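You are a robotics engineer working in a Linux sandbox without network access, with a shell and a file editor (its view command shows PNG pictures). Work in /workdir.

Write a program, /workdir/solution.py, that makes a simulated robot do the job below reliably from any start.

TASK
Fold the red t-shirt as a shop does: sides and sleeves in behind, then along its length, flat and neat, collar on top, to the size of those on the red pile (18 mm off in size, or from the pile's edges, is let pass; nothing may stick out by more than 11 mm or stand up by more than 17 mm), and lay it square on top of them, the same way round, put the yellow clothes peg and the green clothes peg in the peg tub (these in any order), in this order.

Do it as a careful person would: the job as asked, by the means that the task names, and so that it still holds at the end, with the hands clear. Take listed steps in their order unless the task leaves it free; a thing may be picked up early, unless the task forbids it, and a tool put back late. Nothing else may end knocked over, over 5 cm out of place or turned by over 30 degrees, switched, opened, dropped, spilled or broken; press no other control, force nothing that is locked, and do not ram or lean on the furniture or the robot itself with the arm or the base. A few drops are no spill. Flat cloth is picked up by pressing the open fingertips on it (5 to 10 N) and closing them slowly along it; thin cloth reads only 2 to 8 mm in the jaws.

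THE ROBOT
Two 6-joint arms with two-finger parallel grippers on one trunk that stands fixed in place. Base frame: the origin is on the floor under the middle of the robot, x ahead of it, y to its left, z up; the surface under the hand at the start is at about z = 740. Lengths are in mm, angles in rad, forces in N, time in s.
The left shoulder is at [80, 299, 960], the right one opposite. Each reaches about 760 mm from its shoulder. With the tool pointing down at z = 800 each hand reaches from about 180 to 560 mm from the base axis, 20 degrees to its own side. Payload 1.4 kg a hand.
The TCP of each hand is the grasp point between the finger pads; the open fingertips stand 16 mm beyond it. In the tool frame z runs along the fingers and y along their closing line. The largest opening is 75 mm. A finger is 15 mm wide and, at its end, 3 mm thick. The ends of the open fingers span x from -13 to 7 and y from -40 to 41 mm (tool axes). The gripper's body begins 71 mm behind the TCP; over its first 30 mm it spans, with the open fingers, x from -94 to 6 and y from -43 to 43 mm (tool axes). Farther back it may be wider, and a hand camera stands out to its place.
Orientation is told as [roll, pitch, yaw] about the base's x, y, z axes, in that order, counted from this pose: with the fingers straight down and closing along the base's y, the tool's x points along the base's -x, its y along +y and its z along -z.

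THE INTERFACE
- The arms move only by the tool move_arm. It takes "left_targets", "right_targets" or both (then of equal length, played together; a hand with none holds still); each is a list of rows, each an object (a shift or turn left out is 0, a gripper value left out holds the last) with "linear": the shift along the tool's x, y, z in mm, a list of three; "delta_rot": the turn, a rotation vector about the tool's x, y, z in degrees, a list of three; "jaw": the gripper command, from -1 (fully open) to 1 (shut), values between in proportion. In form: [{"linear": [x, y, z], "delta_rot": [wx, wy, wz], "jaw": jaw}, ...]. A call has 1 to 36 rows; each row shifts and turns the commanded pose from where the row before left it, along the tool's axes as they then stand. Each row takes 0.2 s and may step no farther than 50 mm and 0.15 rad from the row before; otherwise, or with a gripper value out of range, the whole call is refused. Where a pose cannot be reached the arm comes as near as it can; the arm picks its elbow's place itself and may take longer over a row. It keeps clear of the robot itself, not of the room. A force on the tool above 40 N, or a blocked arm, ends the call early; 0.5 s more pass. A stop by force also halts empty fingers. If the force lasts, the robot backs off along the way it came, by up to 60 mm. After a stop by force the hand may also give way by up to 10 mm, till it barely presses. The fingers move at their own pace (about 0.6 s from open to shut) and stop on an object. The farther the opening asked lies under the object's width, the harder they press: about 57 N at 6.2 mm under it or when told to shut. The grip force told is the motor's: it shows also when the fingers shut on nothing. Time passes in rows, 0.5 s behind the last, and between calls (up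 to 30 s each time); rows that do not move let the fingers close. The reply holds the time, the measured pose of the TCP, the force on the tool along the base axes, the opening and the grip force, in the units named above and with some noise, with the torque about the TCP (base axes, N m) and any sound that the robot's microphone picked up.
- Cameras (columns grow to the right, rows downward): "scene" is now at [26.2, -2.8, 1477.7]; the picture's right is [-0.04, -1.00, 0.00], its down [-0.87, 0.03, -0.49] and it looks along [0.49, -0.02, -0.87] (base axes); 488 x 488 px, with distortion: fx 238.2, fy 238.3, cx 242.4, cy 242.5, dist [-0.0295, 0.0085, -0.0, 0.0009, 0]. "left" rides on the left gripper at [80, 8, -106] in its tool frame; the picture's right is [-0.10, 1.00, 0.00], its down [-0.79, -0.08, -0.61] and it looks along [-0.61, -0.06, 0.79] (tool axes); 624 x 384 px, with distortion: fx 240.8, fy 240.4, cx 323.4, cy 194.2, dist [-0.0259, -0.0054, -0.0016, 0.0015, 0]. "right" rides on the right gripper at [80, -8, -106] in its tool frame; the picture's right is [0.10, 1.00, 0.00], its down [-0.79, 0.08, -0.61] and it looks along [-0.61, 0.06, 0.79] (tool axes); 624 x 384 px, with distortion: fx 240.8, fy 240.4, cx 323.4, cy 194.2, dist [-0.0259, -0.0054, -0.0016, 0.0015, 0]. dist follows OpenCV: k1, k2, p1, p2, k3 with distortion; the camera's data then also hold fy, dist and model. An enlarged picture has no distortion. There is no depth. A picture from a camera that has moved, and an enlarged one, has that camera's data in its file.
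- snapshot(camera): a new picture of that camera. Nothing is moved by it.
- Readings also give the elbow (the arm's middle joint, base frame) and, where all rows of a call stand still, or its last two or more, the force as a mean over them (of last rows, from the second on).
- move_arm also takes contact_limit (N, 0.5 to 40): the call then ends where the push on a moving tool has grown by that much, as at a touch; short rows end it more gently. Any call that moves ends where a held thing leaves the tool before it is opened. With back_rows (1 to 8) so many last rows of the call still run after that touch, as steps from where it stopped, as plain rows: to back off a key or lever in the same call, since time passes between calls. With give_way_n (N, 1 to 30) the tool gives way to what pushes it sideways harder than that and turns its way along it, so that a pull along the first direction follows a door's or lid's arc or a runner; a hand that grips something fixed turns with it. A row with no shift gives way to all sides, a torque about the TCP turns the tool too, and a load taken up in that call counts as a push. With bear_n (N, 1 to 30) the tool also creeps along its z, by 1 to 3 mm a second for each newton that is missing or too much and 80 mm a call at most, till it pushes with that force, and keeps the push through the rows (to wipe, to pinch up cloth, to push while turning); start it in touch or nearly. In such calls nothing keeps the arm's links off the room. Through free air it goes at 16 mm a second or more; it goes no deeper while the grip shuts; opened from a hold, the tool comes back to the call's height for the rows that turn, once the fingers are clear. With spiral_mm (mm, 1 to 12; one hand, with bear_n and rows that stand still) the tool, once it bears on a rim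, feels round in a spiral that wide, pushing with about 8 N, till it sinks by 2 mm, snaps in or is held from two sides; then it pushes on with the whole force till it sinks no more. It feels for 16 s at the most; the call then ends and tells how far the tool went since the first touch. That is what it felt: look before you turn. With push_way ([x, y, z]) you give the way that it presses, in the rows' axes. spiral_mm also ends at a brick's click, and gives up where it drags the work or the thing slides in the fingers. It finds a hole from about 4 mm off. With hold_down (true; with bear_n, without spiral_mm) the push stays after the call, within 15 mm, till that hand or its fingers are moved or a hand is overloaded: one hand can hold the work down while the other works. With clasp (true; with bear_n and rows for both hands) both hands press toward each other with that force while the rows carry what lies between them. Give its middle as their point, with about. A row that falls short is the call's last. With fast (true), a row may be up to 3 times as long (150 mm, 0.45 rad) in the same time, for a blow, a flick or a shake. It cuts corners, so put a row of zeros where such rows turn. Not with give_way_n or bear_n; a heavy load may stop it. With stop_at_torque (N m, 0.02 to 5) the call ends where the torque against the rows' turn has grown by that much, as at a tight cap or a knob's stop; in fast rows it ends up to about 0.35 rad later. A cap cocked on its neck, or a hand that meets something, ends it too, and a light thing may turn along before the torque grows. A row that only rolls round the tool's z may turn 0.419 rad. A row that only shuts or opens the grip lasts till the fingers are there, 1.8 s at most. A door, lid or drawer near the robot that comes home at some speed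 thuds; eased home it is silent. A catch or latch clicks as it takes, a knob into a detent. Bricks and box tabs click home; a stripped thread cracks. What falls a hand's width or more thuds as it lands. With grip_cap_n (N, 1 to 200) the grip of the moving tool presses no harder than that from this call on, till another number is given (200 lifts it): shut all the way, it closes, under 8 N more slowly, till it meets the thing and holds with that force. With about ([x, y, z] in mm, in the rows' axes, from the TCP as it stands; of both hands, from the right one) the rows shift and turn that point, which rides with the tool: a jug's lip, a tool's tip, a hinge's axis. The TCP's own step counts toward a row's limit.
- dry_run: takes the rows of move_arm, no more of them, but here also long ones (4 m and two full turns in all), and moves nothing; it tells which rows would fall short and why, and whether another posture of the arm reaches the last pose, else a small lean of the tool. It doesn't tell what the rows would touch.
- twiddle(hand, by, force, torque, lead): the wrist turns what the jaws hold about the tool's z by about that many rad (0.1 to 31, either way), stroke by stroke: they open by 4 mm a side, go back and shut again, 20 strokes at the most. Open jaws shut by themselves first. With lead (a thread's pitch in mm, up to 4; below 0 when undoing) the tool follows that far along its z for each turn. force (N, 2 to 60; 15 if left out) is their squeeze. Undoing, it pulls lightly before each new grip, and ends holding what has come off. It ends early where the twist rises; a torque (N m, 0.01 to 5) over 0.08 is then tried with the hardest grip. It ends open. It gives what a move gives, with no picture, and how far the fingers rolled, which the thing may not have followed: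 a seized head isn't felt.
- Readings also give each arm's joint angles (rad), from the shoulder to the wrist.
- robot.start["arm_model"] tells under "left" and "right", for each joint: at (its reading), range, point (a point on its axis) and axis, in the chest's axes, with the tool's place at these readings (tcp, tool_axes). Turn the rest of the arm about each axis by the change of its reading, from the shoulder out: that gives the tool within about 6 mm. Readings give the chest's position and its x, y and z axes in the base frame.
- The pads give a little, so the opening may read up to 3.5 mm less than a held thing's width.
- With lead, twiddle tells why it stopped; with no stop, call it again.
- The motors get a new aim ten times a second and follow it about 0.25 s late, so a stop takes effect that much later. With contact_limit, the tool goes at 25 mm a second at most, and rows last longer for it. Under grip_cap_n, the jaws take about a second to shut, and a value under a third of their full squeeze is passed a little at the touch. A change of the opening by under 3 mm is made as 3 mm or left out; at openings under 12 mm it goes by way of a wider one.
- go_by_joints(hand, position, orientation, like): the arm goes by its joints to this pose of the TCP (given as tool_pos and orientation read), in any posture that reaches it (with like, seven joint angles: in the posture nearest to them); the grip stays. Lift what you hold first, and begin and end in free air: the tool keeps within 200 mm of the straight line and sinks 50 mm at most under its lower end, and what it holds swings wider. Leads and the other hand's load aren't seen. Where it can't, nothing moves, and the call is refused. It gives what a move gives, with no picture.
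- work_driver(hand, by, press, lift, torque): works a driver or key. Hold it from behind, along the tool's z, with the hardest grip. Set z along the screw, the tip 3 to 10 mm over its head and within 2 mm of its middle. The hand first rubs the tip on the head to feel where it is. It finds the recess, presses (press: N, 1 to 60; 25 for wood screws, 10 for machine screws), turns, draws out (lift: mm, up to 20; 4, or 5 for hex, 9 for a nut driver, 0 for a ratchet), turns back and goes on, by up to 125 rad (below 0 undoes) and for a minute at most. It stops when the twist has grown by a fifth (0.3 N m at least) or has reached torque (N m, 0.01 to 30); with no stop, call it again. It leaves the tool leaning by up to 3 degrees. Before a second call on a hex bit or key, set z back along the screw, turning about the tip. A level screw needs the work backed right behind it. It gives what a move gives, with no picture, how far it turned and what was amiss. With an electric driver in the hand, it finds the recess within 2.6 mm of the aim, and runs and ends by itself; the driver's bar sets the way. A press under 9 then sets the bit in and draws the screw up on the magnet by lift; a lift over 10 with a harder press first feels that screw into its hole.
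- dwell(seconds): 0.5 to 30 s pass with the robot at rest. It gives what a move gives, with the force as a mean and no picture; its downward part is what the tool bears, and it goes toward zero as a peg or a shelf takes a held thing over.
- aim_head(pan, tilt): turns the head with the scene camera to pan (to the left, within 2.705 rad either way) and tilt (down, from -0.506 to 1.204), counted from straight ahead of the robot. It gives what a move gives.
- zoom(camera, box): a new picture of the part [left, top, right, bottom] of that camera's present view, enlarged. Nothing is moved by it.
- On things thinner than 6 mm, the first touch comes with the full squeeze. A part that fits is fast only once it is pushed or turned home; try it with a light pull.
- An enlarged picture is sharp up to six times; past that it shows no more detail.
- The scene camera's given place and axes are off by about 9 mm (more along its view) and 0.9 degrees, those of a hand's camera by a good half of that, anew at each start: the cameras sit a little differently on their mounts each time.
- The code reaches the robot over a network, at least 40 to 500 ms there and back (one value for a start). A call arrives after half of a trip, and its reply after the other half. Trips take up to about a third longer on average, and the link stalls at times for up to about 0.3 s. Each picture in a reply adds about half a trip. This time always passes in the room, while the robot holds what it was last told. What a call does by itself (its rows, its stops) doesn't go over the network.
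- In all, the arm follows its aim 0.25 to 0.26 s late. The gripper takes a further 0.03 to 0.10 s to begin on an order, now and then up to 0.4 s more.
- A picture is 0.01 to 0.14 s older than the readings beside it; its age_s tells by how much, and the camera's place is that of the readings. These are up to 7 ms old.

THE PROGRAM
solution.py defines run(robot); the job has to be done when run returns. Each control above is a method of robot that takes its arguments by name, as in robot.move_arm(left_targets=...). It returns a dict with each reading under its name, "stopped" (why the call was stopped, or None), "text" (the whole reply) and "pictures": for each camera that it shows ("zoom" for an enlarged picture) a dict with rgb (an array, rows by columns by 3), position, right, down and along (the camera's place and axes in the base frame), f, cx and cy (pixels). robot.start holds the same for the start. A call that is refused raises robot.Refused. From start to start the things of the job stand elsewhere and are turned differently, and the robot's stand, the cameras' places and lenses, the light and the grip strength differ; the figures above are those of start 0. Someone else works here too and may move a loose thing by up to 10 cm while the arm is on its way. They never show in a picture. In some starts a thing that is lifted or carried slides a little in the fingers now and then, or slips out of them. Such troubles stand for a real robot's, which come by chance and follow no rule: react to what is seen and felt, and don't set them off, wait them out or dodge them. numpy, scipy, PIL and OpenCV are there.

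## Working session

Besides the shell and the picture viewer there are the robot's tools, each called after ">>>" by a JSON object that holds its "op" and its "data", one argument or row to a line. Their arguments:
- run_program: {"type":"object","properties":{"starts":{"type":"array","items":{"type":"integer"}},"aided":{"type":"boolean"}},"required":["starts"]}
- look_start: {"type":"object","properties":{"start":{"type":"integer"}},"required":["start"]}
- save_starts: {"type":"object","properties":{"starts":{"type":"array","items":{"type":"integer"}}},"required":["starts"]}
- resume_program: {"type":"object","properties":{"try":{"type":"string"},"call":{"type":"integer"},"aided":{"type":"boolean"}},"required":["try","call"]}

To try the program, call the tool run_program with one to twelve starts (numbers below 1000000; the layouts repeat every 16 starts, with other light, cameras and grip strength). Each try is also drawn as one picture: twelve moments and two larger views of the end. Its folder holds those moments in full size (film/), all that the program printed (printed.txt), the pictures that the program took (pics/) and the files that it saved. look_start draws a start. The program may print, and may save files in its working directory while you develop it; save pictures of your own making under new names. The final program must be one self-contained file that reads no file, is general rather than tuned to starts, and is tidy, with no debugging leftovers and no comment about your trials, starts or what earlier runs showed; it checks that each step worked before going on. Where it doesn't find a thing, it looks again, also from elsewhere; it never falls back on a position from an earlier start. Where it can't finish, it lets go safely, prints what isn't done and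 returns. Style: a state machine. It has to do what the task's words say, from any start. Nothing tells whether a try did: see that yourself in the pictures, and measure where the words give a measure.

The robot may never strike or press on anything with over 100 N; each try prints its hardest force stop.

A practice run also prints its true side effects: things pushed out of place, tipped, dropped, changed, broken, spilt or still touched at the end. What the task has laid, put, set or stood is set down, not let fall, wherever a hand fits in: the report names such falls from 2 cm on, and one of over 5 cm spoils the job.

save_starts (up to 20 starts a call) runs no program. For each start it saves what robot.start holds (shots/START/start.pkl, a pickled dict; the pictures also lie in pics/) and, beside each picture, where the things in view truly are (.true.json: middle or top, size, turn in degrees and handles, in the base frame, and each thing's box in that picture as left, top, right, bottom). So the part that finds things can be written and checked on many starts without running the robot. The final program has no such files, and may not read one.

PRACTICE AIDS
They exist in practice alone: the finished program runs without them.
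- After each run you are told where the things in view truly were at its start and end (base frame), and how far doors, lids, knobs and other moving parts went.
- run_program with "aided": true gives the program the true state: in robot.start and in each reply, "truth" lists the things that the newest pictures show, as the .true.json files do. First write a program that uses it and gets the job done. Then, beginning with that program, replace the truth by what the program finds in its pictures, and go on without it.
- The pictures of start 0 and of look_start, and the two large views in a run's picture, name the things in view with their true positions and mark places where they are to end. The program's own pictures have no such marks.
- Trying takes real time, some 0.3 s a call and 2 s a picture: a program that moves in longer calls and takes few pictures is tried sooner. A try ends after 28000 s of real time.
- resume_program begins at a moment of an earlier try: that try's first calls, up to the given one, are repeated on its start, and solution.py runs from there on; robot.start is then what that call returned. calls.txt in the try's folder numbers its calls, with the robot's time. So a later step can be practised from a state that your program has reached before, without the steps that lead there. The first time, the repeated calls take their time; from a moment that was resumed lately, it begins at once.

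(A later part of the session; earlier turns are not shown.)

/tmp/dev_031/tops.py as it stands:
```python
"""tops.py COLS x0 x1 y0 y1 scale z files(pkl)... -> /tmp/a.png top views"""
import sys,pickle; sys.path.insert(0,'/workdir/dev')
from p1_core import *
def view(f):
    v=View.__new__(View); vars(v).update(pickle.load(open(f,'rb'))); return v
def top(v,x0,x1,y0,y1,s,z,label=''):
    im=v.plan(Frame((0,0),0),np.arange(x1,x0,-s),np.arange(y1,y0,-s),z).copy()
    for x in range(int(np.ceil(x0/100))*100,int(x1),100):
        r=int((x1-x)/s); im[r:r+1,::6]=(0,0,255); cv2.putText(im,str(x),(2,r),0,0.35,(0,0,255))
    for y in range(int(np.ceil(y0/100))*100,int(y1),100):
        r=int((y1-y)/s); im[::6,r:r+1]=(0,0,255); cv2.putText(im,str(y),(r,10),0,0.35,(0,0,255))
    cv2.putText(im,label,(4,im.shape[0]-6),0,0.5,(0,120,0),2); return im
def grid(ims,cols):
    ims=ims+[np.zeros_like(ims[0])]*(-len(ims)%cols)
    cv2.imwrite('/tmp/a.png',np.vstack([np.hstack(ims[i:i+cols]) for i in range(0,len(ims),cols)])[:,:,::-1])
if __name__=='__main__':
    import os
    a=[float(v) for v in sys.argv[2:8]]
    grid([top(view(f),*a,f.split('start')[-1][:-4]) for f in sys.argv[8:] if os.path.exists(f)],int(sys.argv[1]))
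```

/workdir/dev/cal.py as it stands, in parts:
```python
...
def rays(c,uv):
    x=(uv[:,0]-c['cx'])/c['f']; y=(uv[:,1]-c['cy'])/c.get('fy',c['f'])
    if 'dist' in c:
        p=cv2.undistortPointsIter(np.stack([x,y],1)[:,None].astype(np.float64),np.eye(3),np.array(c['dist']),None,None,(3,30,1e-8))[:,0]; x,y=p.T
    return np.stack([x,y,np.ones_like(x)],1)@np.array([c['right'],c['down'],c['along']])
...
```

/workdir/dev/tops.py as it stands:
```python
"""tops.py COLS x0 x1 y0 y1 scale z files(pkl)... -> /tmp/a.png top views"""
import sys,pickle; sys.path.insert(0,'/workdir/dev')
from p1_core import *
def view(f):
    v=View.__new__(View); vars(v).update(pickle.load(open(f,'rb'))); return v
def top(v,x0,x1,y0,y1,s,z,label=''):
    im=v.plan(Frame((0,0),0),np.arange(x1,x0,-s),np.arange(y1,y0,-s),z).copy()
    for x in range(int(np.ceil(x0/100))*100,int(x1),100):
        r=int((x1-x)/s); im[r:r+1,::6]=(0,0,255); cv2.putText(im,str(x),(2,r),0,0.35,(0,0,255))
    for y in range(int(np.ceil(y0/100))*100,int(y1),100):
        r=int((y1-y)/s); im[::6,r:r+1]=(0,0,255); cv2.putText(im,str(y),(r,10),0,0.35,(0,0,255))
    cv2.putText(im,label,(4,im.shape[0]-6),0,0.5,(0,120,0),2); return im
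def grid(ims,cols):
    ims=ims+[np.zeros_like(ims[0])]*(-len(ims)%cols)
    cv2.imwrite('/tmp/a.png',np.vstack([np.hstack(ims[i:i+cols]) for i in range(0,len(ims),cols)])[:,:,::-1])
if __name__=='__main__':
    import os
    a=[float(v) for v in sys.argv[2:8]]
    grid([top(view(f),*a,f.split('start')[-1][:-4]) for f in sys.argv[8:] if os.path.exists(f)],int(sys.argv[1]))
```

>>> {"op": "run_program", "data": {
  "starts": [130,131,132,133,134,135,137,138,139,140,141,142],
  "aided": true
}}

```text
start 130: the program ran to its end; ended at 350 s after 307 calls; force stops 0; side effects: none; picture: runs/039_start130/film.png
truly, at the start (base frame, mm): red t-shirt middle [507.0, -250.0, 742.0], its own corners (two of the hem, then the upper outer ends) [[242.0, -75.0, 742.0], [253.0, -439.0, 743.0], [641.0, -521.0, 742.0], [626.0, 28.0, 742.0]], the middle of its top edge [731.0, -244.0, 742.0], 100% lying open; yellow clothes peg middle [382.0, 193.0, 748.0], turned 110.0 degrees; tub top [485.0, 140.0, 744.0], turned -90.0 degrees; green clothes peg middle [364.0, -13.0, 748.0], turned -179.0 degrees; peg tub middle [485.0, 140.0, 760.0], turned -90.0 degrees
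truly, at the end (base frame, mm): red t-shirt middle [436.0, -685.0, 797.0], its own corners (two of the hem, then the upper outer ends) [[539.0, -673.0, 788.0], [519.0, -678.0, 788.0], [493.0, -742.0, 801.0], [468.0, -720.0, 808.0]], the middle of its top edge [573.0, -676.0, 775.0], 26% lying open; yellow clothes peg middle [465.0, 143.0, 752.0], turned 89.0 degrees; tub top [485.0, 140.0, 744.0], turned -90.0 degrees; green clothes peg middle [498.0, 135.0, 752.0], turned 92.0 degrees; peg tub middle [485.0, 140.0, 760.0], turned -90.0 degrees; folded red t-shirt middle [446.0, -680.0, 771.0], turned -91.0 degrees; folded red t-shirt middle [444.0, -686.0, 750.0], turned -94.0 degrees
put_pegs: stopped in row 6 (left hand): the held thing left the tool; the commanded pose is now the measured one
t 350.1 undone []

start 131: the program ran to its end; ended at 368 s after 285 calls; force stops 0; side effects: none; picture: runs/039_start131/film.png
truly, at the start (base frame, mm): red t-shirt middle [494.0, -245.0, 742.0], its own corners (two of the hem, then the upper outer ends) [[234.0, -63.0, 742.0], [234.0, -427.0, 743.0], [621.0, -520.0, 743.0], [621.0, 29.0, 743.0]], the middle of its top edge [718.0, -245.0, 742.0], 100% lying open; yellow clothes peg middle [335.0, 137.0, 748.0], turned -81.0 degrees; tub top [485.0, 140.0, 744.0], turned -90.0 degrees; green clothes peg middle [342.0, 43.0, 748.0], turned -178.0 degrees; peg tub middle [485.0, 140.0, 760.0], turned -90.0 degrees
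truly, at the end (base frame, mm): red t-shirt middle [396.0, -637.0, 796.0], its own corners (two of the hem, then the upper outer ends) [[527.0, -594.0, 789.0], [502.0, -644.0, 792.0], [438.0, -652.0, 796.0], [427.0, -689.0, 806.0]], the middle of its top edge [507.0, -626.0, 789.0], 25% lying open; yellow clothes peg middle [465.0, 144.0, 752.0], turned -91.0 degrees; tub top [485.0, 140.0, 744.0], turned -90.0 degrees; green clothes peg middle [498.0, 139.0, 752.0], turned 89.0 degrees; folded red t-shirt middle [400.0, -644.0, 771.0], turned -87.0 degrees; folded red t-shirt middle [398.0, -646.0, 750.0], turned -90.0 degrees; peg tub middle [485.0, 140.0, 760.0], turned -90.0 degrees
t 367.7 undone []

start 132: the program ran to its end; ended at 372 s after 281 calls; force stops 0; side effects: none; picture: runs/039_start132/film.png
truly, at the start (base frame, mm): red t-shirt middle [494.0, -295.0, 742.0], its own corners (two of the hem, then the upper outer ends) [[234.0, -113.0, 742.0], [234.0, -477.0, 743.0], [621.0, -569.0, 743.0], [621.0, -21.0, 743.0]], the middle of its top edge [718.0, -295.0, 742.0], 100% lying open; yellow clothes peg middle [322.0, 144.0, 748.0], turned -77.0 degrees; tub top [485.0, 90.0, 744.0], turned -90.0 degrees; green clothes peg middle [310.0, 54.0, 748.0], turned -146.0 degrees; peg tub middle [485.0, 90.0, 760.0], turned -90.0 degrees
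truly, at the end (base frame, mm): red t-shirt middle [356.0, -717.0, 797.0], its own corners (two of the hem, then the upper outer ends) [[435.0, -690.0, 784.0], [460.0, -760.0, 787.0], [399.0, -697.0, 804.0], [403.0, -778.0, 809.0]], the middle of its top edge [470.0, -707.0, 788.0], 25% lying open; yellow clothes peg middle [462.0, 92.0, 752.0], turned -90.0 degrees; tub top [482.0, 90.0, 744.0], turned -90.0 degrees; green clothes peg middle [498.0, 91.0, 752.0], turned 94.0 degrees; folded red t-shirt middle [361.0, -723.0, 771.0], turned -93.0 degrees; folded red t-shirt middle [353.0, -729.0, 750.0], turned -92.0 degrees; peg tub middle [482.0, 90.0, 760.0], turned -90.0 degrees
t 371.7 undone []

start 133: the program ran to its end; ended at 421 s after 320 calls; force stops 0; side effects: none; picture: runs/039_start133/film.png
truly, at the start (base frame, mm): red t-shirt middle [524.0, -289.0, 742.0], its own corners (two of the hem, then the upper outer ends) [[270.0, -99.0, 742.0], [259.0, -464.0, 743.0], [642.0, -567.0, 743.0], [659.0, -19.0, 742.0]], the middle of its top edge [748.0, -296.0, 742.0], 100% lying open; yellow clothes peg middle [337.0, 168.0, 748.0], turned -113.0 degrees; tub top [535.0, 90.0, 744.0], turned -90.0 degrees; green clothes peg middle [391.0, 12.0, 748.0], turned 108.0 degrees; peg tub middle [535.0, 90.0, 760.0], turned -90.0 degrees
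truly, at the end (base frame, mm): red t-shirt middle [453.0, -683.0, 795.0], its own corners (two of the hem, then the upper outer ends) [[608.0, -641.0, 791.0], [551.0, -769.0, 788.0], [492.0, -704.0, 794.0], [460.0, -733.0, 808.0]], the middle of its top edge [554.0, -718.0, 787.0], 27% lying open; yellow clothes peg middle [514.0, 87.0, 752.0], turned -87.0 degrees; tub top [531.0, 88.0, 744.0], turned -90.0 degrees; green clothes peg middle [546.0, 86.0, 752.0], turned -88.0 degrees; folded red t-shirt middle [457.0, -690.0, 771.0], turned -110.0 degrees; folded red t-shirt middle [455.0, -690.0, 750.0], turned -112.0 degrees; peg tub middle [531.0, 88.0, 760.0], turned -90.0 degrees
put_pegs: stopped in row 6 (left hand): the held thing left the tool; the commanded pose is now the measured one
t 420.8 undone []

start 134: the program ran to its end; ended at 346 s after 263 calls; force stops 0; side effects: none; picture: runs/039_start134/film.png
truly, at the start (base frame, mm): red t-shirt middle [444.0, -245.0, 742.0], its own corners (two of the hem, then the upper outer ends) [[184.0, -63.0, 742.0], [184.0, -427.0, 743.0], [571.0, -520.0, 743.0], [571.0, 29.0, 743.0]], the middle of its top edge [668.0, -245.0, 742.0], 100% lying open; yellow clothes peg middle [217.0, 217.0, 748.0], turned -1.0 degrees; tub top [435.0, 140.0, 744.0], turned -90.0 degrees; green clothes peg middle [281.0, 74.0, 748.0], turned 4.0 degrees; peg tub middle [435.0, 140.0, 760.0], turned -90.0 degrees
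truly, at the end (base frame, mm): red t-shirt middle [426.0, -660.0, 794.0], its own corners (two of the hem, then the upper outer ends) [[529.0, -629.0, 783.0], [535.0, -683.0, 788.0], [483.0, -663.0, 790.0], [470.0, -697.0, 798.0]], the middle of its top edge [537.0, -647.0, 783.0], 27% lying open; yellow clothes peg middle [418.0, 136.0, 752.0], turned -91.0 degrees; tub top [439.0, 139.0, 744.0], turned -92.0 degrees; green clothes peg middle [451.0, 139.0, 752.0], turned -92.0 degrees; peg tub middle [439.0, 139.0, 760.0], turned -92.0 degrees; folded red t-shirt middle [437.0, -665.0, 771.0], turned -89.0 degrees; folded red t-shirt middle [435.0, -669.0, 750.0], turned -91.0 degrees
t 345.8 undone []

start 135: the program ran to its end; ended at 381 s after 272 calls; force stops 0; side effects: none; picture: runs/039_start135/film.png
truly, at the start (base frame, mm): red t-shirt middle [459.0, -194.0, 742.0], its own corners (two of the hem, then the upper outer ends) [[196.0, -17.0, 742.0], [203.0, -382.0, 743.0], [591.0, -466.0, 743.0], [580.0, 83.0, 742.0]], the middle of its top edge [683.0, -189.0, 742.0], 100% lying open; yellow clothes peg middle [282.0, 242.0, 748.0], turned 173.0 degrees; tub top [435.0, 190.0, 744.0], turned -90.0 degrees; green clothes peg middle [350.0, 44.0, 748.0], turned -141.0 degrees; peg tub middle [435.0, 190.0, 760.0], turned -90.0 degrees
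truly, at the end (base frame, mm): red t-shirt middle [335.0, -583.0, 795.0], its own corners (two of the hem, then the upper outer ends) [[456.0, -582.0, 789.0], [431.0, -612.0, 794.0], [377.0, -591.0, 796.0], [352.0, -646.0, 809.0]], the middle of its top edge [442.0, -614.0, 785.0], 26% lying open; yellow clothes peg middle [416.0, 186.0, 752.0], turned 87.0 degrees; tub top [438.0, 189.0, 744.0], turned -91.0 degrees; green clothes peg middle [453.0, 192.0, 752.0], turned 90.0 degrees; folded red t-shirt middle [348.0, -588.0, 771.0], turned -103.0 degrees; folded red t-shirt middle [346.0, -597.0, 750.0], turned -105.0 degrees; peg tub middle [438.0, 189.0, 760.0], turned -91.0 degrees
t 380.7 undone []

start 137: the program ran to its end; ended at 347 s after 257 calls; force stops 0; side effects: yellow clothes peg was let fall 2 cm into its place; picture: runs/039_start137/film.png
truly, at the start (base frame, mm): red t-shirt middle [454.0, -89.0, 742.0], its own corners (two of the hem, then the upper outer ends) [[186.0, 82.0, 742.0], [203.0, -283.0, 743.0], [593.0, -357.0, 742.0], [568.0, 191.0, 742.0]], the middle of its top edge [678.0, -79.0, 742.0], 100% lying open; yellow clothes peg middle [219.0, 344.0, 748.0], turned -113.0 degrees; tub top [435.0, 290.0, 744.0], turned -90.0 degrees; green clothes peg middle [264.0, 244.0, 748.0], turned 26.0 degrees; peg tub middle [435.0, 290.0, 760.0], turned -90.0 degrees
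truly, at the end (base frame, mm): red t-shirt middle [353.0, -471.0, 795.0], its own corners (two of the hem, then the upper outer ends) [[458.0, -429.0, 786.0], [464.0, -471.0, 791.0], [398.0, -464.0, 792.0], [392.0, -521.0, 808.0]], the middle of its top edge [468.0, -470.0, 792.0], 26% lying open; yellow clothes peg middle [419.0, 280.0, 752.0], turned -87.0 degrees; tub top [449.0, 285.0, 744.0], turned -88.0 degrees; green clothes peg middle [461.0, 287.0, 752.0], turned 91.0 degrees; folded red t-shirt middle [365.0, -466.0, 771.0], turned -85.0 degrees; folded red t-shirt middle [365.0, -466.0, 750.0], turned -86.0 degrees; peg tub middle [449.0, 285.0, 760.0], turned -88.0 degrees
t 346.5 undone []

start 138: the program ran to its end; ended at 386 s after 335 calls; force stops 0; side effects: none; picture: runs/039_start138/film.png
truly, at the start (base frame, mm): red t-shirt middle [444.0, -245.0, 742.0], its own corners (two of the hem, then the upper outer ends) [[184.0, -63.0, 742.0], [184.0, -427.0, 743.0], [571.0, -520.0, 743.0], [571.0, 29.0, 743.0]], the middle of its top edge [668.0, -245.0, 742.0], 100% lying open; yellow clothes peg middle [241.0, 176.0, 748.0], turned 33.0 degrees; tub top [435.0, 140.0, 744.0], turned -90.0 degrees; green clothes peg middle [301.0, 75.0, 748.0], turned -15.0 degrees; peg tub middle [435.0, 140.0, 760.0], turned -90.0 degrees
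truly, at the end (base frame, mm): red t-shirt middle [347.0, -632.0, 796.0], its own corners (two of the hem, then the upper outer ends) [[443.0, -566.0, 786.0], [457.0, -635.0, 792.0], [398.0, -629.0, 793.0], [397.0, -664.0, 813.0]], the middle of its top edge [458.0, -605.0, 795.0], 25% lying open; yellow clothes peg middle [222.0, 89.0, 748.0], turned 49.0 degrees; tub top [441.0, 140.0, 744.0], turned -90.0 degrees; green clothes peg middle [454.0, 144.0, 752.0], turned -91.0 degrees; folded red t-shirt middle [355.0, -642.0, 771.0], turned -77.0 degrees; peg tub middle [441.0, 140.0, 760.0], turned -90.0 degrees; folded red t-shirt middle [357.0, -640.0, 750.0], turned -78.0 degrees
put_pegs: the yellow peg is not in the fingers
put_pegs: left hand would fall short: row 1, 2, 3, 4, 5, 6 (row 1: the arm would meet the robot's body; short by 8.0 mm and 0.0 rad; no clear posture reaches th
put_pegs: left hand would fall short: row 1, 2, 3, 4, 5, 6 (row 1: the arm would meet the robot's body; short by 10.0 mm and 0.017 rad; no clear posture reaches
put_pegs: left hand would fall short: row 2, 3, 4, 5, 6 (row 2: the arm would meet the robot's body; short by 20.0 mm and 0.017 rad; no clear posture reaches th
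put_pegs: left hand would fall short: row 1, 2, 3, 4, 5, 6 (row 1: the arm would meet the robot's body; short by 9.0 mm and 0.017 rad; no clear posture reaches 
t 385.7 undone ['yellow']

start 139: the program ran to its end; ended at 430 s after 307 calls; force stops 0; side effects: none; picture: runs/039_start139/film.png
truly, at the start (base frame, mm): red t-shirt middle [494.0, -245.0, 742.0], its own corners (two of the hem, then the upper outer ends) [[234.0, -63.0, 742.0], [234.0, -427.0, 743.0], [621.0, -520.0, 743.0], [621.0, 29.0, 743.0]], the middle of its top edge [718.0, -245.0, 742.0], 100% lying open; yellow clothes peg middle [349.0, 176.0, 748.0], turned -128.0 degrees; tub top [485.0, 140.0, 744.0], turned -90.0 degrees; green clothes peg middle [269.0, 12.0, 748.0], turned 141.0 degrees; peg tub middle [485.0, 140.0, 760.0], turned -90.0 degrees
truly, at the end (base frame, mm): red t-shirt middle [457.0, -652.0, 795.0], its own corners (two of the hem, then the upper outer ends) [[583.0, -576.0, 790.0], [574.0, -648.0, 791.0], [493.0, -647.0, 799.0], [491.0, -699.0, 803.0]], the middle of its top edge [571.0, -631.0, 790.0], 26% lying open; yellow clothes peg middle [461.0, 143.0, 752.0], turned -91.0 degrees; tub top [485.0, 140.0, 744.0], turned -90.0 degrees; green clothes peg middle [498.0, 138.0, 752.0], turned 90.0 degrees; peg tub middle [485.0, 140.0, 760.0], turned -90.0 degrees; folded red t-shirt middle [466.0, -660.0, 771.0], turned -78.0 degrees; folded red t-shirt middle [468.0, -656.0, 750.0], turned -82.0 degrees
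put_pegs: the yellow peg is not in the fingers
t 430.0 undone []

start 140: the program ran to its end; ended at 399 s after 306 calls; force stops 0; side effects: none; picture: runs/039_start140/film.png
truly, at the start (base frame, mm): red t-shirt middle [544.0, -195.0, 742.0], its own corners (two of the hem, then the upper outer ends) [[284.0, -13.0, 742.0], [284.0, -377.0, 743.0], [671.0, -470.0, 743.0], [671.0, 79.0, 743.0]], the middle of its top edge [768.0, -195.0, 742.0], 100% lying open; yellow clothes peg middle [299.0, 234.0, 748.0], turned 112.0 degrees; tub top [486.0, 226.0, 744.0], turned 57.0 degrees; green clothes peg middle [440.0, 34.0, 748.0], turned 178.0 degrees; peg tub middle [486.0, 226.0, 760.0], turned 57.0 degrees
truly, at the end (base frame, mm): red t-shirt middle [587.0, -605.0, 795.0], its own corners (two of the hem, then the upper outer ends) [[697.0, -567.0, 794.0], [701.0, -636.0, 789.0], [644.0, -601.0, 791.0], [624.0, -656.0, 807.0]], the middle of its top edge [709.0, -618.0, 786.0], 26% lying open; yellow clothes peg middle [467.0, 235.0, 752.0], turned -123.0 degrees; tub top [485.0, 226.0, 744.0], turned 57.0 degrees; green clothes peg middle [496.0, 212.0, 752.0], turned -124.0 degrees; peg tub middle [485.0, 226.0, 760.0], turned 57.0 degrees; folded red t-shirt middle [594.0, -603.0, 771.0], turned -89.0 degrees; folded red t-shirt middle [593.0, -608.0, 750.0], turned -91.0 degrees
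t 399.2 undone []

start 141: the program ran to its end; ended at 409 s after 274 calls; force stops 0; side effects: none; picture: runs/039_start141/film.png
truly, at the start (base frame, mm): red t-shirt middle [494.0, -245.0, 742.0], its own corners (two of the hem, then the upper outer ends) [[234.0, -63.0, 742.0], [234.0, -427.0, 743.0], [621.0, -520.0, 743.0], [621.0, 29.0, 743.0]], the middle of its top edge [718.0, -245.0, 742.0], 100% lying open; yellow clothes peg middle [330.0, 168.0, 748.0], turned -107.0 degrees; tub top [485.0, 140.0, 744.0], turned -90.0 degrees; green clothes peg middle [379.0, 36.0, 748.0], turned -4.0 degrees; peg tub middle [485.0, 140.0, 760.0], turned -90.0 degrees
truly, at the end (base frame, mm): red t-shirt middle [389.0, -593.0, 796.0], its own corners (two of the hem, then the upper outer ends) [[517.0, -575.0, 781.0], [490.0, -623.0, 793.0], [429.0, -603.0, 799.0], [414.0, -643.0, 809.0]], the middle of its top edge [500.0, -624.0, 785.0], 25% lying open; yellow clothes peg middle [462.0, 146.0, 752.0], turned -90.0 degrees; tub top [484.0, 140.0, 744.0], turned -90.0 degrees; green clothes peg middle [495.0, 144.0, 752.0], turned -90.0 degrees; folded red t-shirt middle [390.0, -594.0, 771.0], turned -100.0 degrees; folded red t-shirt middle [388.0, -605.0, 750.0], turned -102.0 degrees; peg tub middle [484.0, 140.0, 760.0], turned -90.0 degrees
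t 409.1 undone []

start 142: the program ran to its end; ended at 332 s after 280 calls; force stops 0; side effects: none; picture: runs/039_start142/film.png
truly, at the start (base frame, mm): red t-shirt middle [452.0, -103.0, 742.0], its own corners (two of the hem, then the upper outer ends) [[196.0, 84.0, 742.0], [189.0, -281.0, 743.0], [573.0, -380.0, 743.0], [584.0, 169.0, 742.0]], the middle of its top edge [676.0, -108.0, 742.0], 100% lying open; yellow clothes peg middle [323.0, 427.0, 748.0], turned -7.0 degrees; tub top [435.0, 290.0, 744.0], turned -90.0 degrees; green clothes peg middle [373.0, 141.0, 748.0], turned -29.0 degrees; peg tub middle [435.0, 290.0, 760.0], turned -90.0 degrees
truly, at the end (base frame, mm): red t-shirt middle [365.0, -500.0, 795.0], its own corners (two of the hem, then the upper outer ends) [[466.0, -439.0, 790.0], [468.0, -472.0, 795.0], [427.0, -520.0, 799.0], [406.0, -546.0, 811.0]], the middle of its top edge [483.0, -486.0, 789.0], 27% lying open; yellow clothes peg middle [405.0, 288.0, 752.0], turned -91.0 degrees; tub top [427.0, 290.0, 744.0], turned -91.0 degrees; green clothes peg middle [440.0, 289.0, 752.0], turned -92.0 degrees; folded red t-shirt middle [374.0, -505.0, 771.0], turned -83.0 degrees; folded red t-shirt middle [375.0, -500.0, 750.0], turned -84.0 degrees; peg tub middle [427.0, 290.0, 760.0], turned -91.0 degrees
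put_pegs: the green peg is out of reach
t 332.4 undone []
```

```bash
cd /workdir; for d in runs/039_start*; do echo "== $d"; grep -E '^(TOP|REL|packet|strip widths|TROUBLE)' $d/log.txt | sed 's/np.float64//g' | cut -c1-190; done; cat dev/onpile.py dev/sides.py
```

```text
== runs/039_start130
strip widths [188.1 196.1] length 495.4400866259301 490.36321206003464 edges [  95.3 -101.7]
packet [-116.  -113.6] [136.3 109.5] [252.3 223.1] print [-31.8  10.4]
TOP laid 832.0
REL laid centre [-10, 1, 797] corners [[120, -58, 795], [104, 104, 787], [-110, 98, 791], [-100, -111, 793]] own [[92, 13, 788], [73, 9, 789], [48, -56, 801], [23, -34, 808]]
TOP end 831.0
REL end centre [-10, -5, 797] corners [[126, -56, 799], [103, 99, 786], [-111, 92, 791], [-100, -117, 793]] own [[93, 9, 788], [73, 3, 788], [48, -61, 801], [23, -40, 808]]
TROUBLE put_pegs stopped in row 6 (left hand): the held thing left the tool; the commanded pose is now the measured one
== runs/039_start131
strip widths [192.9 188.6] length 489.1429849414437 489.1429849414437 edges [ 94.2 -96.8]
packet [-132.7  -96.1] [133.  113.4] [265.7 209.4] print [-31.5  15.4]
TOP laid 822.0
REL laid centre [-4, 13, 796] corners [[113, -72, 798], [106, 107, 782], [-96, 112, 804], [-108, -83, 802]] own [[129, 49, 790], [101, 0, 792], [37, -5, 796], [24, -41, 807]]
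TOP end 822.0
REL end centre [-4, 7, 796] corners [[114, -78, 798], [106, 101, 782], [-96, 106, 806], [-110, -86, 810]] own [[129, 43, 789], [102, -5, 792], [38, -10, 796], [25, -46, 806]]
== runs/039_start132
strip widths [187.6 197.5] length 483.16000424599116 484.993381688987 edges [ 94.9 -98.5]
packet [-140.  -113.3] [123.4 115.8] [263.4 229.1] print [-34.1  21.8]
TOP laid 824.0
REL laid centre [-6, 13, 797] corners [[94, -83, 793], [103, 113, 781], [-106, 109, 803], [-107, -88, 799]] own [[71, 44, 784], [101, -25, 788], [36, 34, 804], [44, -47, 810]]
TOP end 823.0
REL end centre [-5, 6, 797] corners [[94, -90, 793], [103, 110, 783], [-106, 103, 803], [-107, -95, 797]] own [[72, 37, 784], [101, -32, 787], [37, 28, 804], [45, -53, 809]]
== runs/039_start133
strip widths [205.6 175.9] length 485.9241793018818 489.0 edges [ 93.8 -93.7]
packet [-131.2  -96.8] [128.  117.3] [259.2 214.1] print [-40.2   4.7]
TOP laid 822.0
REL laid centre [-6, 10, 795] corners [[114, -83, 787], [123, 108, 784], [-100, 112, 811], [-109, -79, 808]] own [[126, 99, 791], [114, -38, 788], [37, 3, 795], [17, -35, 808]]
TOP end 823.0
REL end centre [-6, 5, 795] corners [[120, 108, 788], [-102, 105, 813], [-108, -86, 806], [115, -87, 786]] own [[125, 98, 791], [115, -42, 788], [38, -1, 794], [18, -39, 808]]
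TROUBLE put_pegs stopped in row 6 (left hand): the held thing left the tool; the commanded pose is now the measured one
== runs/039_start134
strip widths [197.6 205.8] length 493.4558404962757 491.7089403676516 edges [ 100.5 -102.4]
packet [-127.1 -102.2] [124.5 120.9] [251.6 223.1] print [-40.6  14.5]
TOP laid 814.0
REL laid centre [-10, 10, 794] corners [[103, -87, 797], [97, 117, 789], [-116, 111, 800], [-115, -92, 797]] own [[92, 39, 784], [98, -16, 788], [45, 5, 790], [32, -29, 798]]
TOP end 814.0
REL end centre [-11, 5, 794] corners [[102, -92, 798], [97, 113, 791], [-114, 109, 800], [-115, -95, 797]] own [[93, 34, 783], [98, -20, 788], [46, 1, 790], [32, -33, 798]]
== runs/039_start135
strip widths [201.7 194.5] length 489.61708863030213 489.61708863030213 edges [ 98.3 -99.8]
packet [-130.  -105.9] [119.4 114.4] [249.3 220.3] print [-40.3  10.8]
TOP laid 818.0
REL laid centre [-14, 6, 795] corners [[106, 100, 800], [-110, 116, 803], [-122, -82, 798], [94, -98, 792]] own [[104, 35, 789], [86, 0, 794], [29, 7, 796], [18, -50, 809]]
TOP end 818.0
REL end centre [-14, 2, 795] corners [[115, 85, 791], [-110, 111, 804], [-123, -86, 797], [93, -103, 792]] own [[104, 30, 789], [86, -5, 794], [29, 4, 796], [17, -56, 809]]
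== runs/039_start137
strip widths [202.  193.5] length 486.37884899522305 489.0 edges [ 98.2 -97.1]
packet [-123.1 -112.1] [119.3 109.9] [242.5 222.1] print [-38.3  -2.8]
TOP laid 816.0
REL laid centre [-12, 1, 795] corners [[95, -111, 787], [107, 90, 800], [-111, 103, 810], [-121, -89, 807]] own [[96, 31, 786], [98, -11, 791], [33, 3, 792], [22, -53, 808]]
TOP end 816.0
REL end centre [-12, -4, 795] corners [[95, -114, 787], [105, 87, 800], [-112, 98, 810], [-122, -94, 806]] own [[96, 29, 786], [98, -14, 791], [33, -1, 792], [22, -57, 808]]
== runs/039_start138
strip widths [191.5 182.9] length 497.18303109140913 494.9408270257305 edges [ 92.8 -95.6]
packet [-134.5  -95.4] [137.2 110.2] [271.7 205.7] print [-37.2  18.4]
TOP laid 827.0
REL laid centre [-5, 14, 796] corners [[109, -75, 789], [103, 103, 789], [-98, 110, 815], [-113, -74, 805]] own [[103, 57, 786], [101, -12, 792], [45, 7, 792], [37, -28, 813]]
TOP end 824.0
REL end centre [-6, 12, 796] corners [[108, -78, 790], [101, 102, 790], [-100, 108, 812], [-115, -77, 801]] own [[103, 54, 786], [101, -16, 792], [45, 3, 793], [36, -31, 813]]
TROUBLE put_pegs the yellow peg is not in the fingers
TROUBLE put_pegs left hand would fall short: row 1, 2, 3, 4, 5, 6 (row 1: the arm would meet the robot's body; short by 8.0 mm and 0.0 rad; no clear posture reaches the last pose from here; 
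TROUBLE put_pegs left hand would fall short: row 1, 2, 3, 4, 5, 6 (row 1: the arm would meet the robot's body; short by 10.0 mm and 0.017 rad; no clear posture reaches the last pose from her
TROUBLE put_pegs left hand would fall short: row 2, 3, 4, 5, 6 (row 2: the arm would meet the robot's body; short by 20.0 mm and 0.017 rad; no clear posture reaches the last pose from here; 
TROUBLE put_pegs left hand would fall short: row 1, 2, 3, 4, 5, 6 (row 1: the arm would meet the robot's body; short by 9.0 mm and 0.017 rad; no clear posture reaches the last pose from here
== runs/039_start139
strip widths [198.3 185.2] length 490.6027286453739 490.6027286453739 edges [ 94.1 -96.5]
packet [-130.6  -95.6] [133.  111.7] [263.7 207.3] print [-37.1  12.2]
TOP laid 819.0
REL laid centre [-6, 11, 796] corners [[105, -83, 801], [126, 93, 796], [-99, 113, 799], [-116, -80, 807]] own [[132, 60, 792], [108, -10, 791], [28, 9, 799], [17, -42, 803]]
TOP end 819.0
REL end centre [-7, 10, 795] corners [[105, -85, 800], [106, 108, 801], [-99, 111, 798], [-117, -82, 804]] own [[132, 58, 790], [108, -11, 791], [29, 7, 799], [16, -43, 803]]
TROUBLE put_pegs the yellow peg is not in the fingers
== runs/039_start140
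strip widths [198.7 183.8] length 488.0578260578189 489.0 edges [ 93.6 -96.5]
packet [-128.3 -106.4] [129.3 109.8] [257.6 216.2] print [-32.7   2. ]
TOP laid 818.0
REL laid centre [-7, 4, 795] corners [[118, 88, 806], [-102, 108, 806], [-114, -86, 806], [104, -100, 798]] own [[104, 38, 794], [106, -29, 790], [50, 7, 792], [28, -47, 807]]
TOP end 818.0
REL end centre [-7, -2, 795] corners [[105, -105, 797], [115, 83, 806], [-104, 99, 805], [-113, -94, 804]] own [[104, 34, 794], [106, -35, 789], [50, 1, 791], [29, -54, 807]]
== runs/039_start141
strip widths [198.2 182.7] length 490.56353476422225 490.56353476422225 edges [ 93.5 -95.4]
packet [-133.5  -96.7] [131.5 109.7] [265.1 206.4] print [-26.5   3.4]
TOP laid 821.0
REL laid centre [-2, 7, 796] corners [[116, -81, 797], [117, 97, 805], [-92, 108, 809], [-114, -75, 814]] own [[120, 46, 781], [102, -6, 794], [38, 4, 799], [30, -37, 809]]
TOP end 821.0
REL end centre [-1, 1, 796] corners [[118, 92, 805], [-92, 100, 809], [-113, -82, 813], [117, -87, 797]] own [[122, 41, 781], [104, -11, 793], [40, -2, 799], [32, -44, 809]]
== runs/039_start142
strip widths [199.9 183.4] length 493.5835213266605 490.1573074486253 edges [ 95.7 -98.3]
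packet [-122.5 -109.3] [110.3 116.4] [232.8 225.7] print [-35.5   0.5]
TOP laid 819.0
REL laid centre [-7, 8, 795] corners [[113, -82, 789], [97, 113, 794], [-120, 98, 804], [-104, -101, 804]] own [[99, 55, 790], [98, 23, 795], [51, -21, 799], [27, -43, 811]]
TOP end 819.0
REL end centre [-8, 6, 795] corners [[112, -83, 789], [96, 113, 794], [-121, 96, 802], [-105, -102, 803]] own [[99, 54, 790], [97, 21, 795], [51, -21, 799], [27, -45, 811]]
TROUBLE put_pegs the green peg is out of reach
"""onpile.py RUN [GLOB] [z] -> top views in the pile's frame (as the program saw it)"""
import sys,re,glob,os; sys.path.insert(0,'/workdir/dev')
from tops import *
run=sys.argv[1]; name=sys.argv[2] if len(sys.argv)>2 else 'v*_load'; z=float(sys.argv[3]) if len(sys.argv)>3 else 793; ims=[]
only=os.environ.get('ONLY','').split()
for d in sorted(glob.glob(f'/workdir/runs/{run}*'),key=lambda d:int(re.findall(r'\d+',d)[-1])):
    fs=sorted(glob.glob(f'{d}/{name}.pkl')); st=f'{d}/state_check_shirt.pkl'
    if only and d.split('start')[-1] not in only: continue
    if not fs or not os.path.exists(st): continue
    p=pickle.load(open(st,'rb'))['job']['pile'][1]; F=Frame(p['origin'],p['angle']); s=float(os.environ.get('S',0.75))
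    im=view(fs[0]).plan(F,np.arange(170,-170,-s),np.arange(160,-160,-s),z).copy()
    for g,c in ((0,(0,0,255)),(18,(0,160,0))):
        cv2.rectangle(im,(int((160-107.5-g)/s),int((170-122-g)/s)),(int((160+107.5+g)/s),int((170+122+g)/s)),c,1)
    cv2.putText(im,d.split('start')[-1],(4,16),0,0.6,(0,0,0),2); ims.append(im)
grid(ims,min(int(os.environ.get('C',4)),len(ims)))
"""sides.py RUN NAME: side views, rectified onto the pile's middle plane"""
import sys,re,glob,os; sys.path.insert(0,'/workdir/dev')
from tops import *
ims=[]
for d in sorted(glob.glob(f'/workdir/runs/{sys.argv[1]}*'),key=lambda d:int(re.findall(r'\d+',d)[-1])):
    f=f'{d}/{sys.argv[2]}.pkl'
    if not os.path.exists(f): continue
    p=pickle.load(open(f'{d}/state_check_shirt.pkl','rb'))['job']['pile'][1]; F=Frame(p['origin'],p['angle']); v=view(f); s=0.6
    us,zs=np.arange(190,-190,-s),np.arange(850,715,-s); U,Z=np.meshgrid(us,zs)
    P=np.dstack([F.world(np.stack([U,0*U+float(os.environ.get('V',40))],-1)),Z]); px=v.project(P).astype(np.float32)
    im=cv2.remap(v.rgb,px[...,0],px[...,1],cv2.INTER_CUBIC)
    for z in (781,802,819): im[int((850-z)/s),::6]=(0,0,255)
    cv2.putText(im,d.split('start')[-1]+f' cam z {v.place[2]:.0f}',(4,16),0,0.6,(0,0,0),2); ims.append(im)
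grid(ims,3)
```

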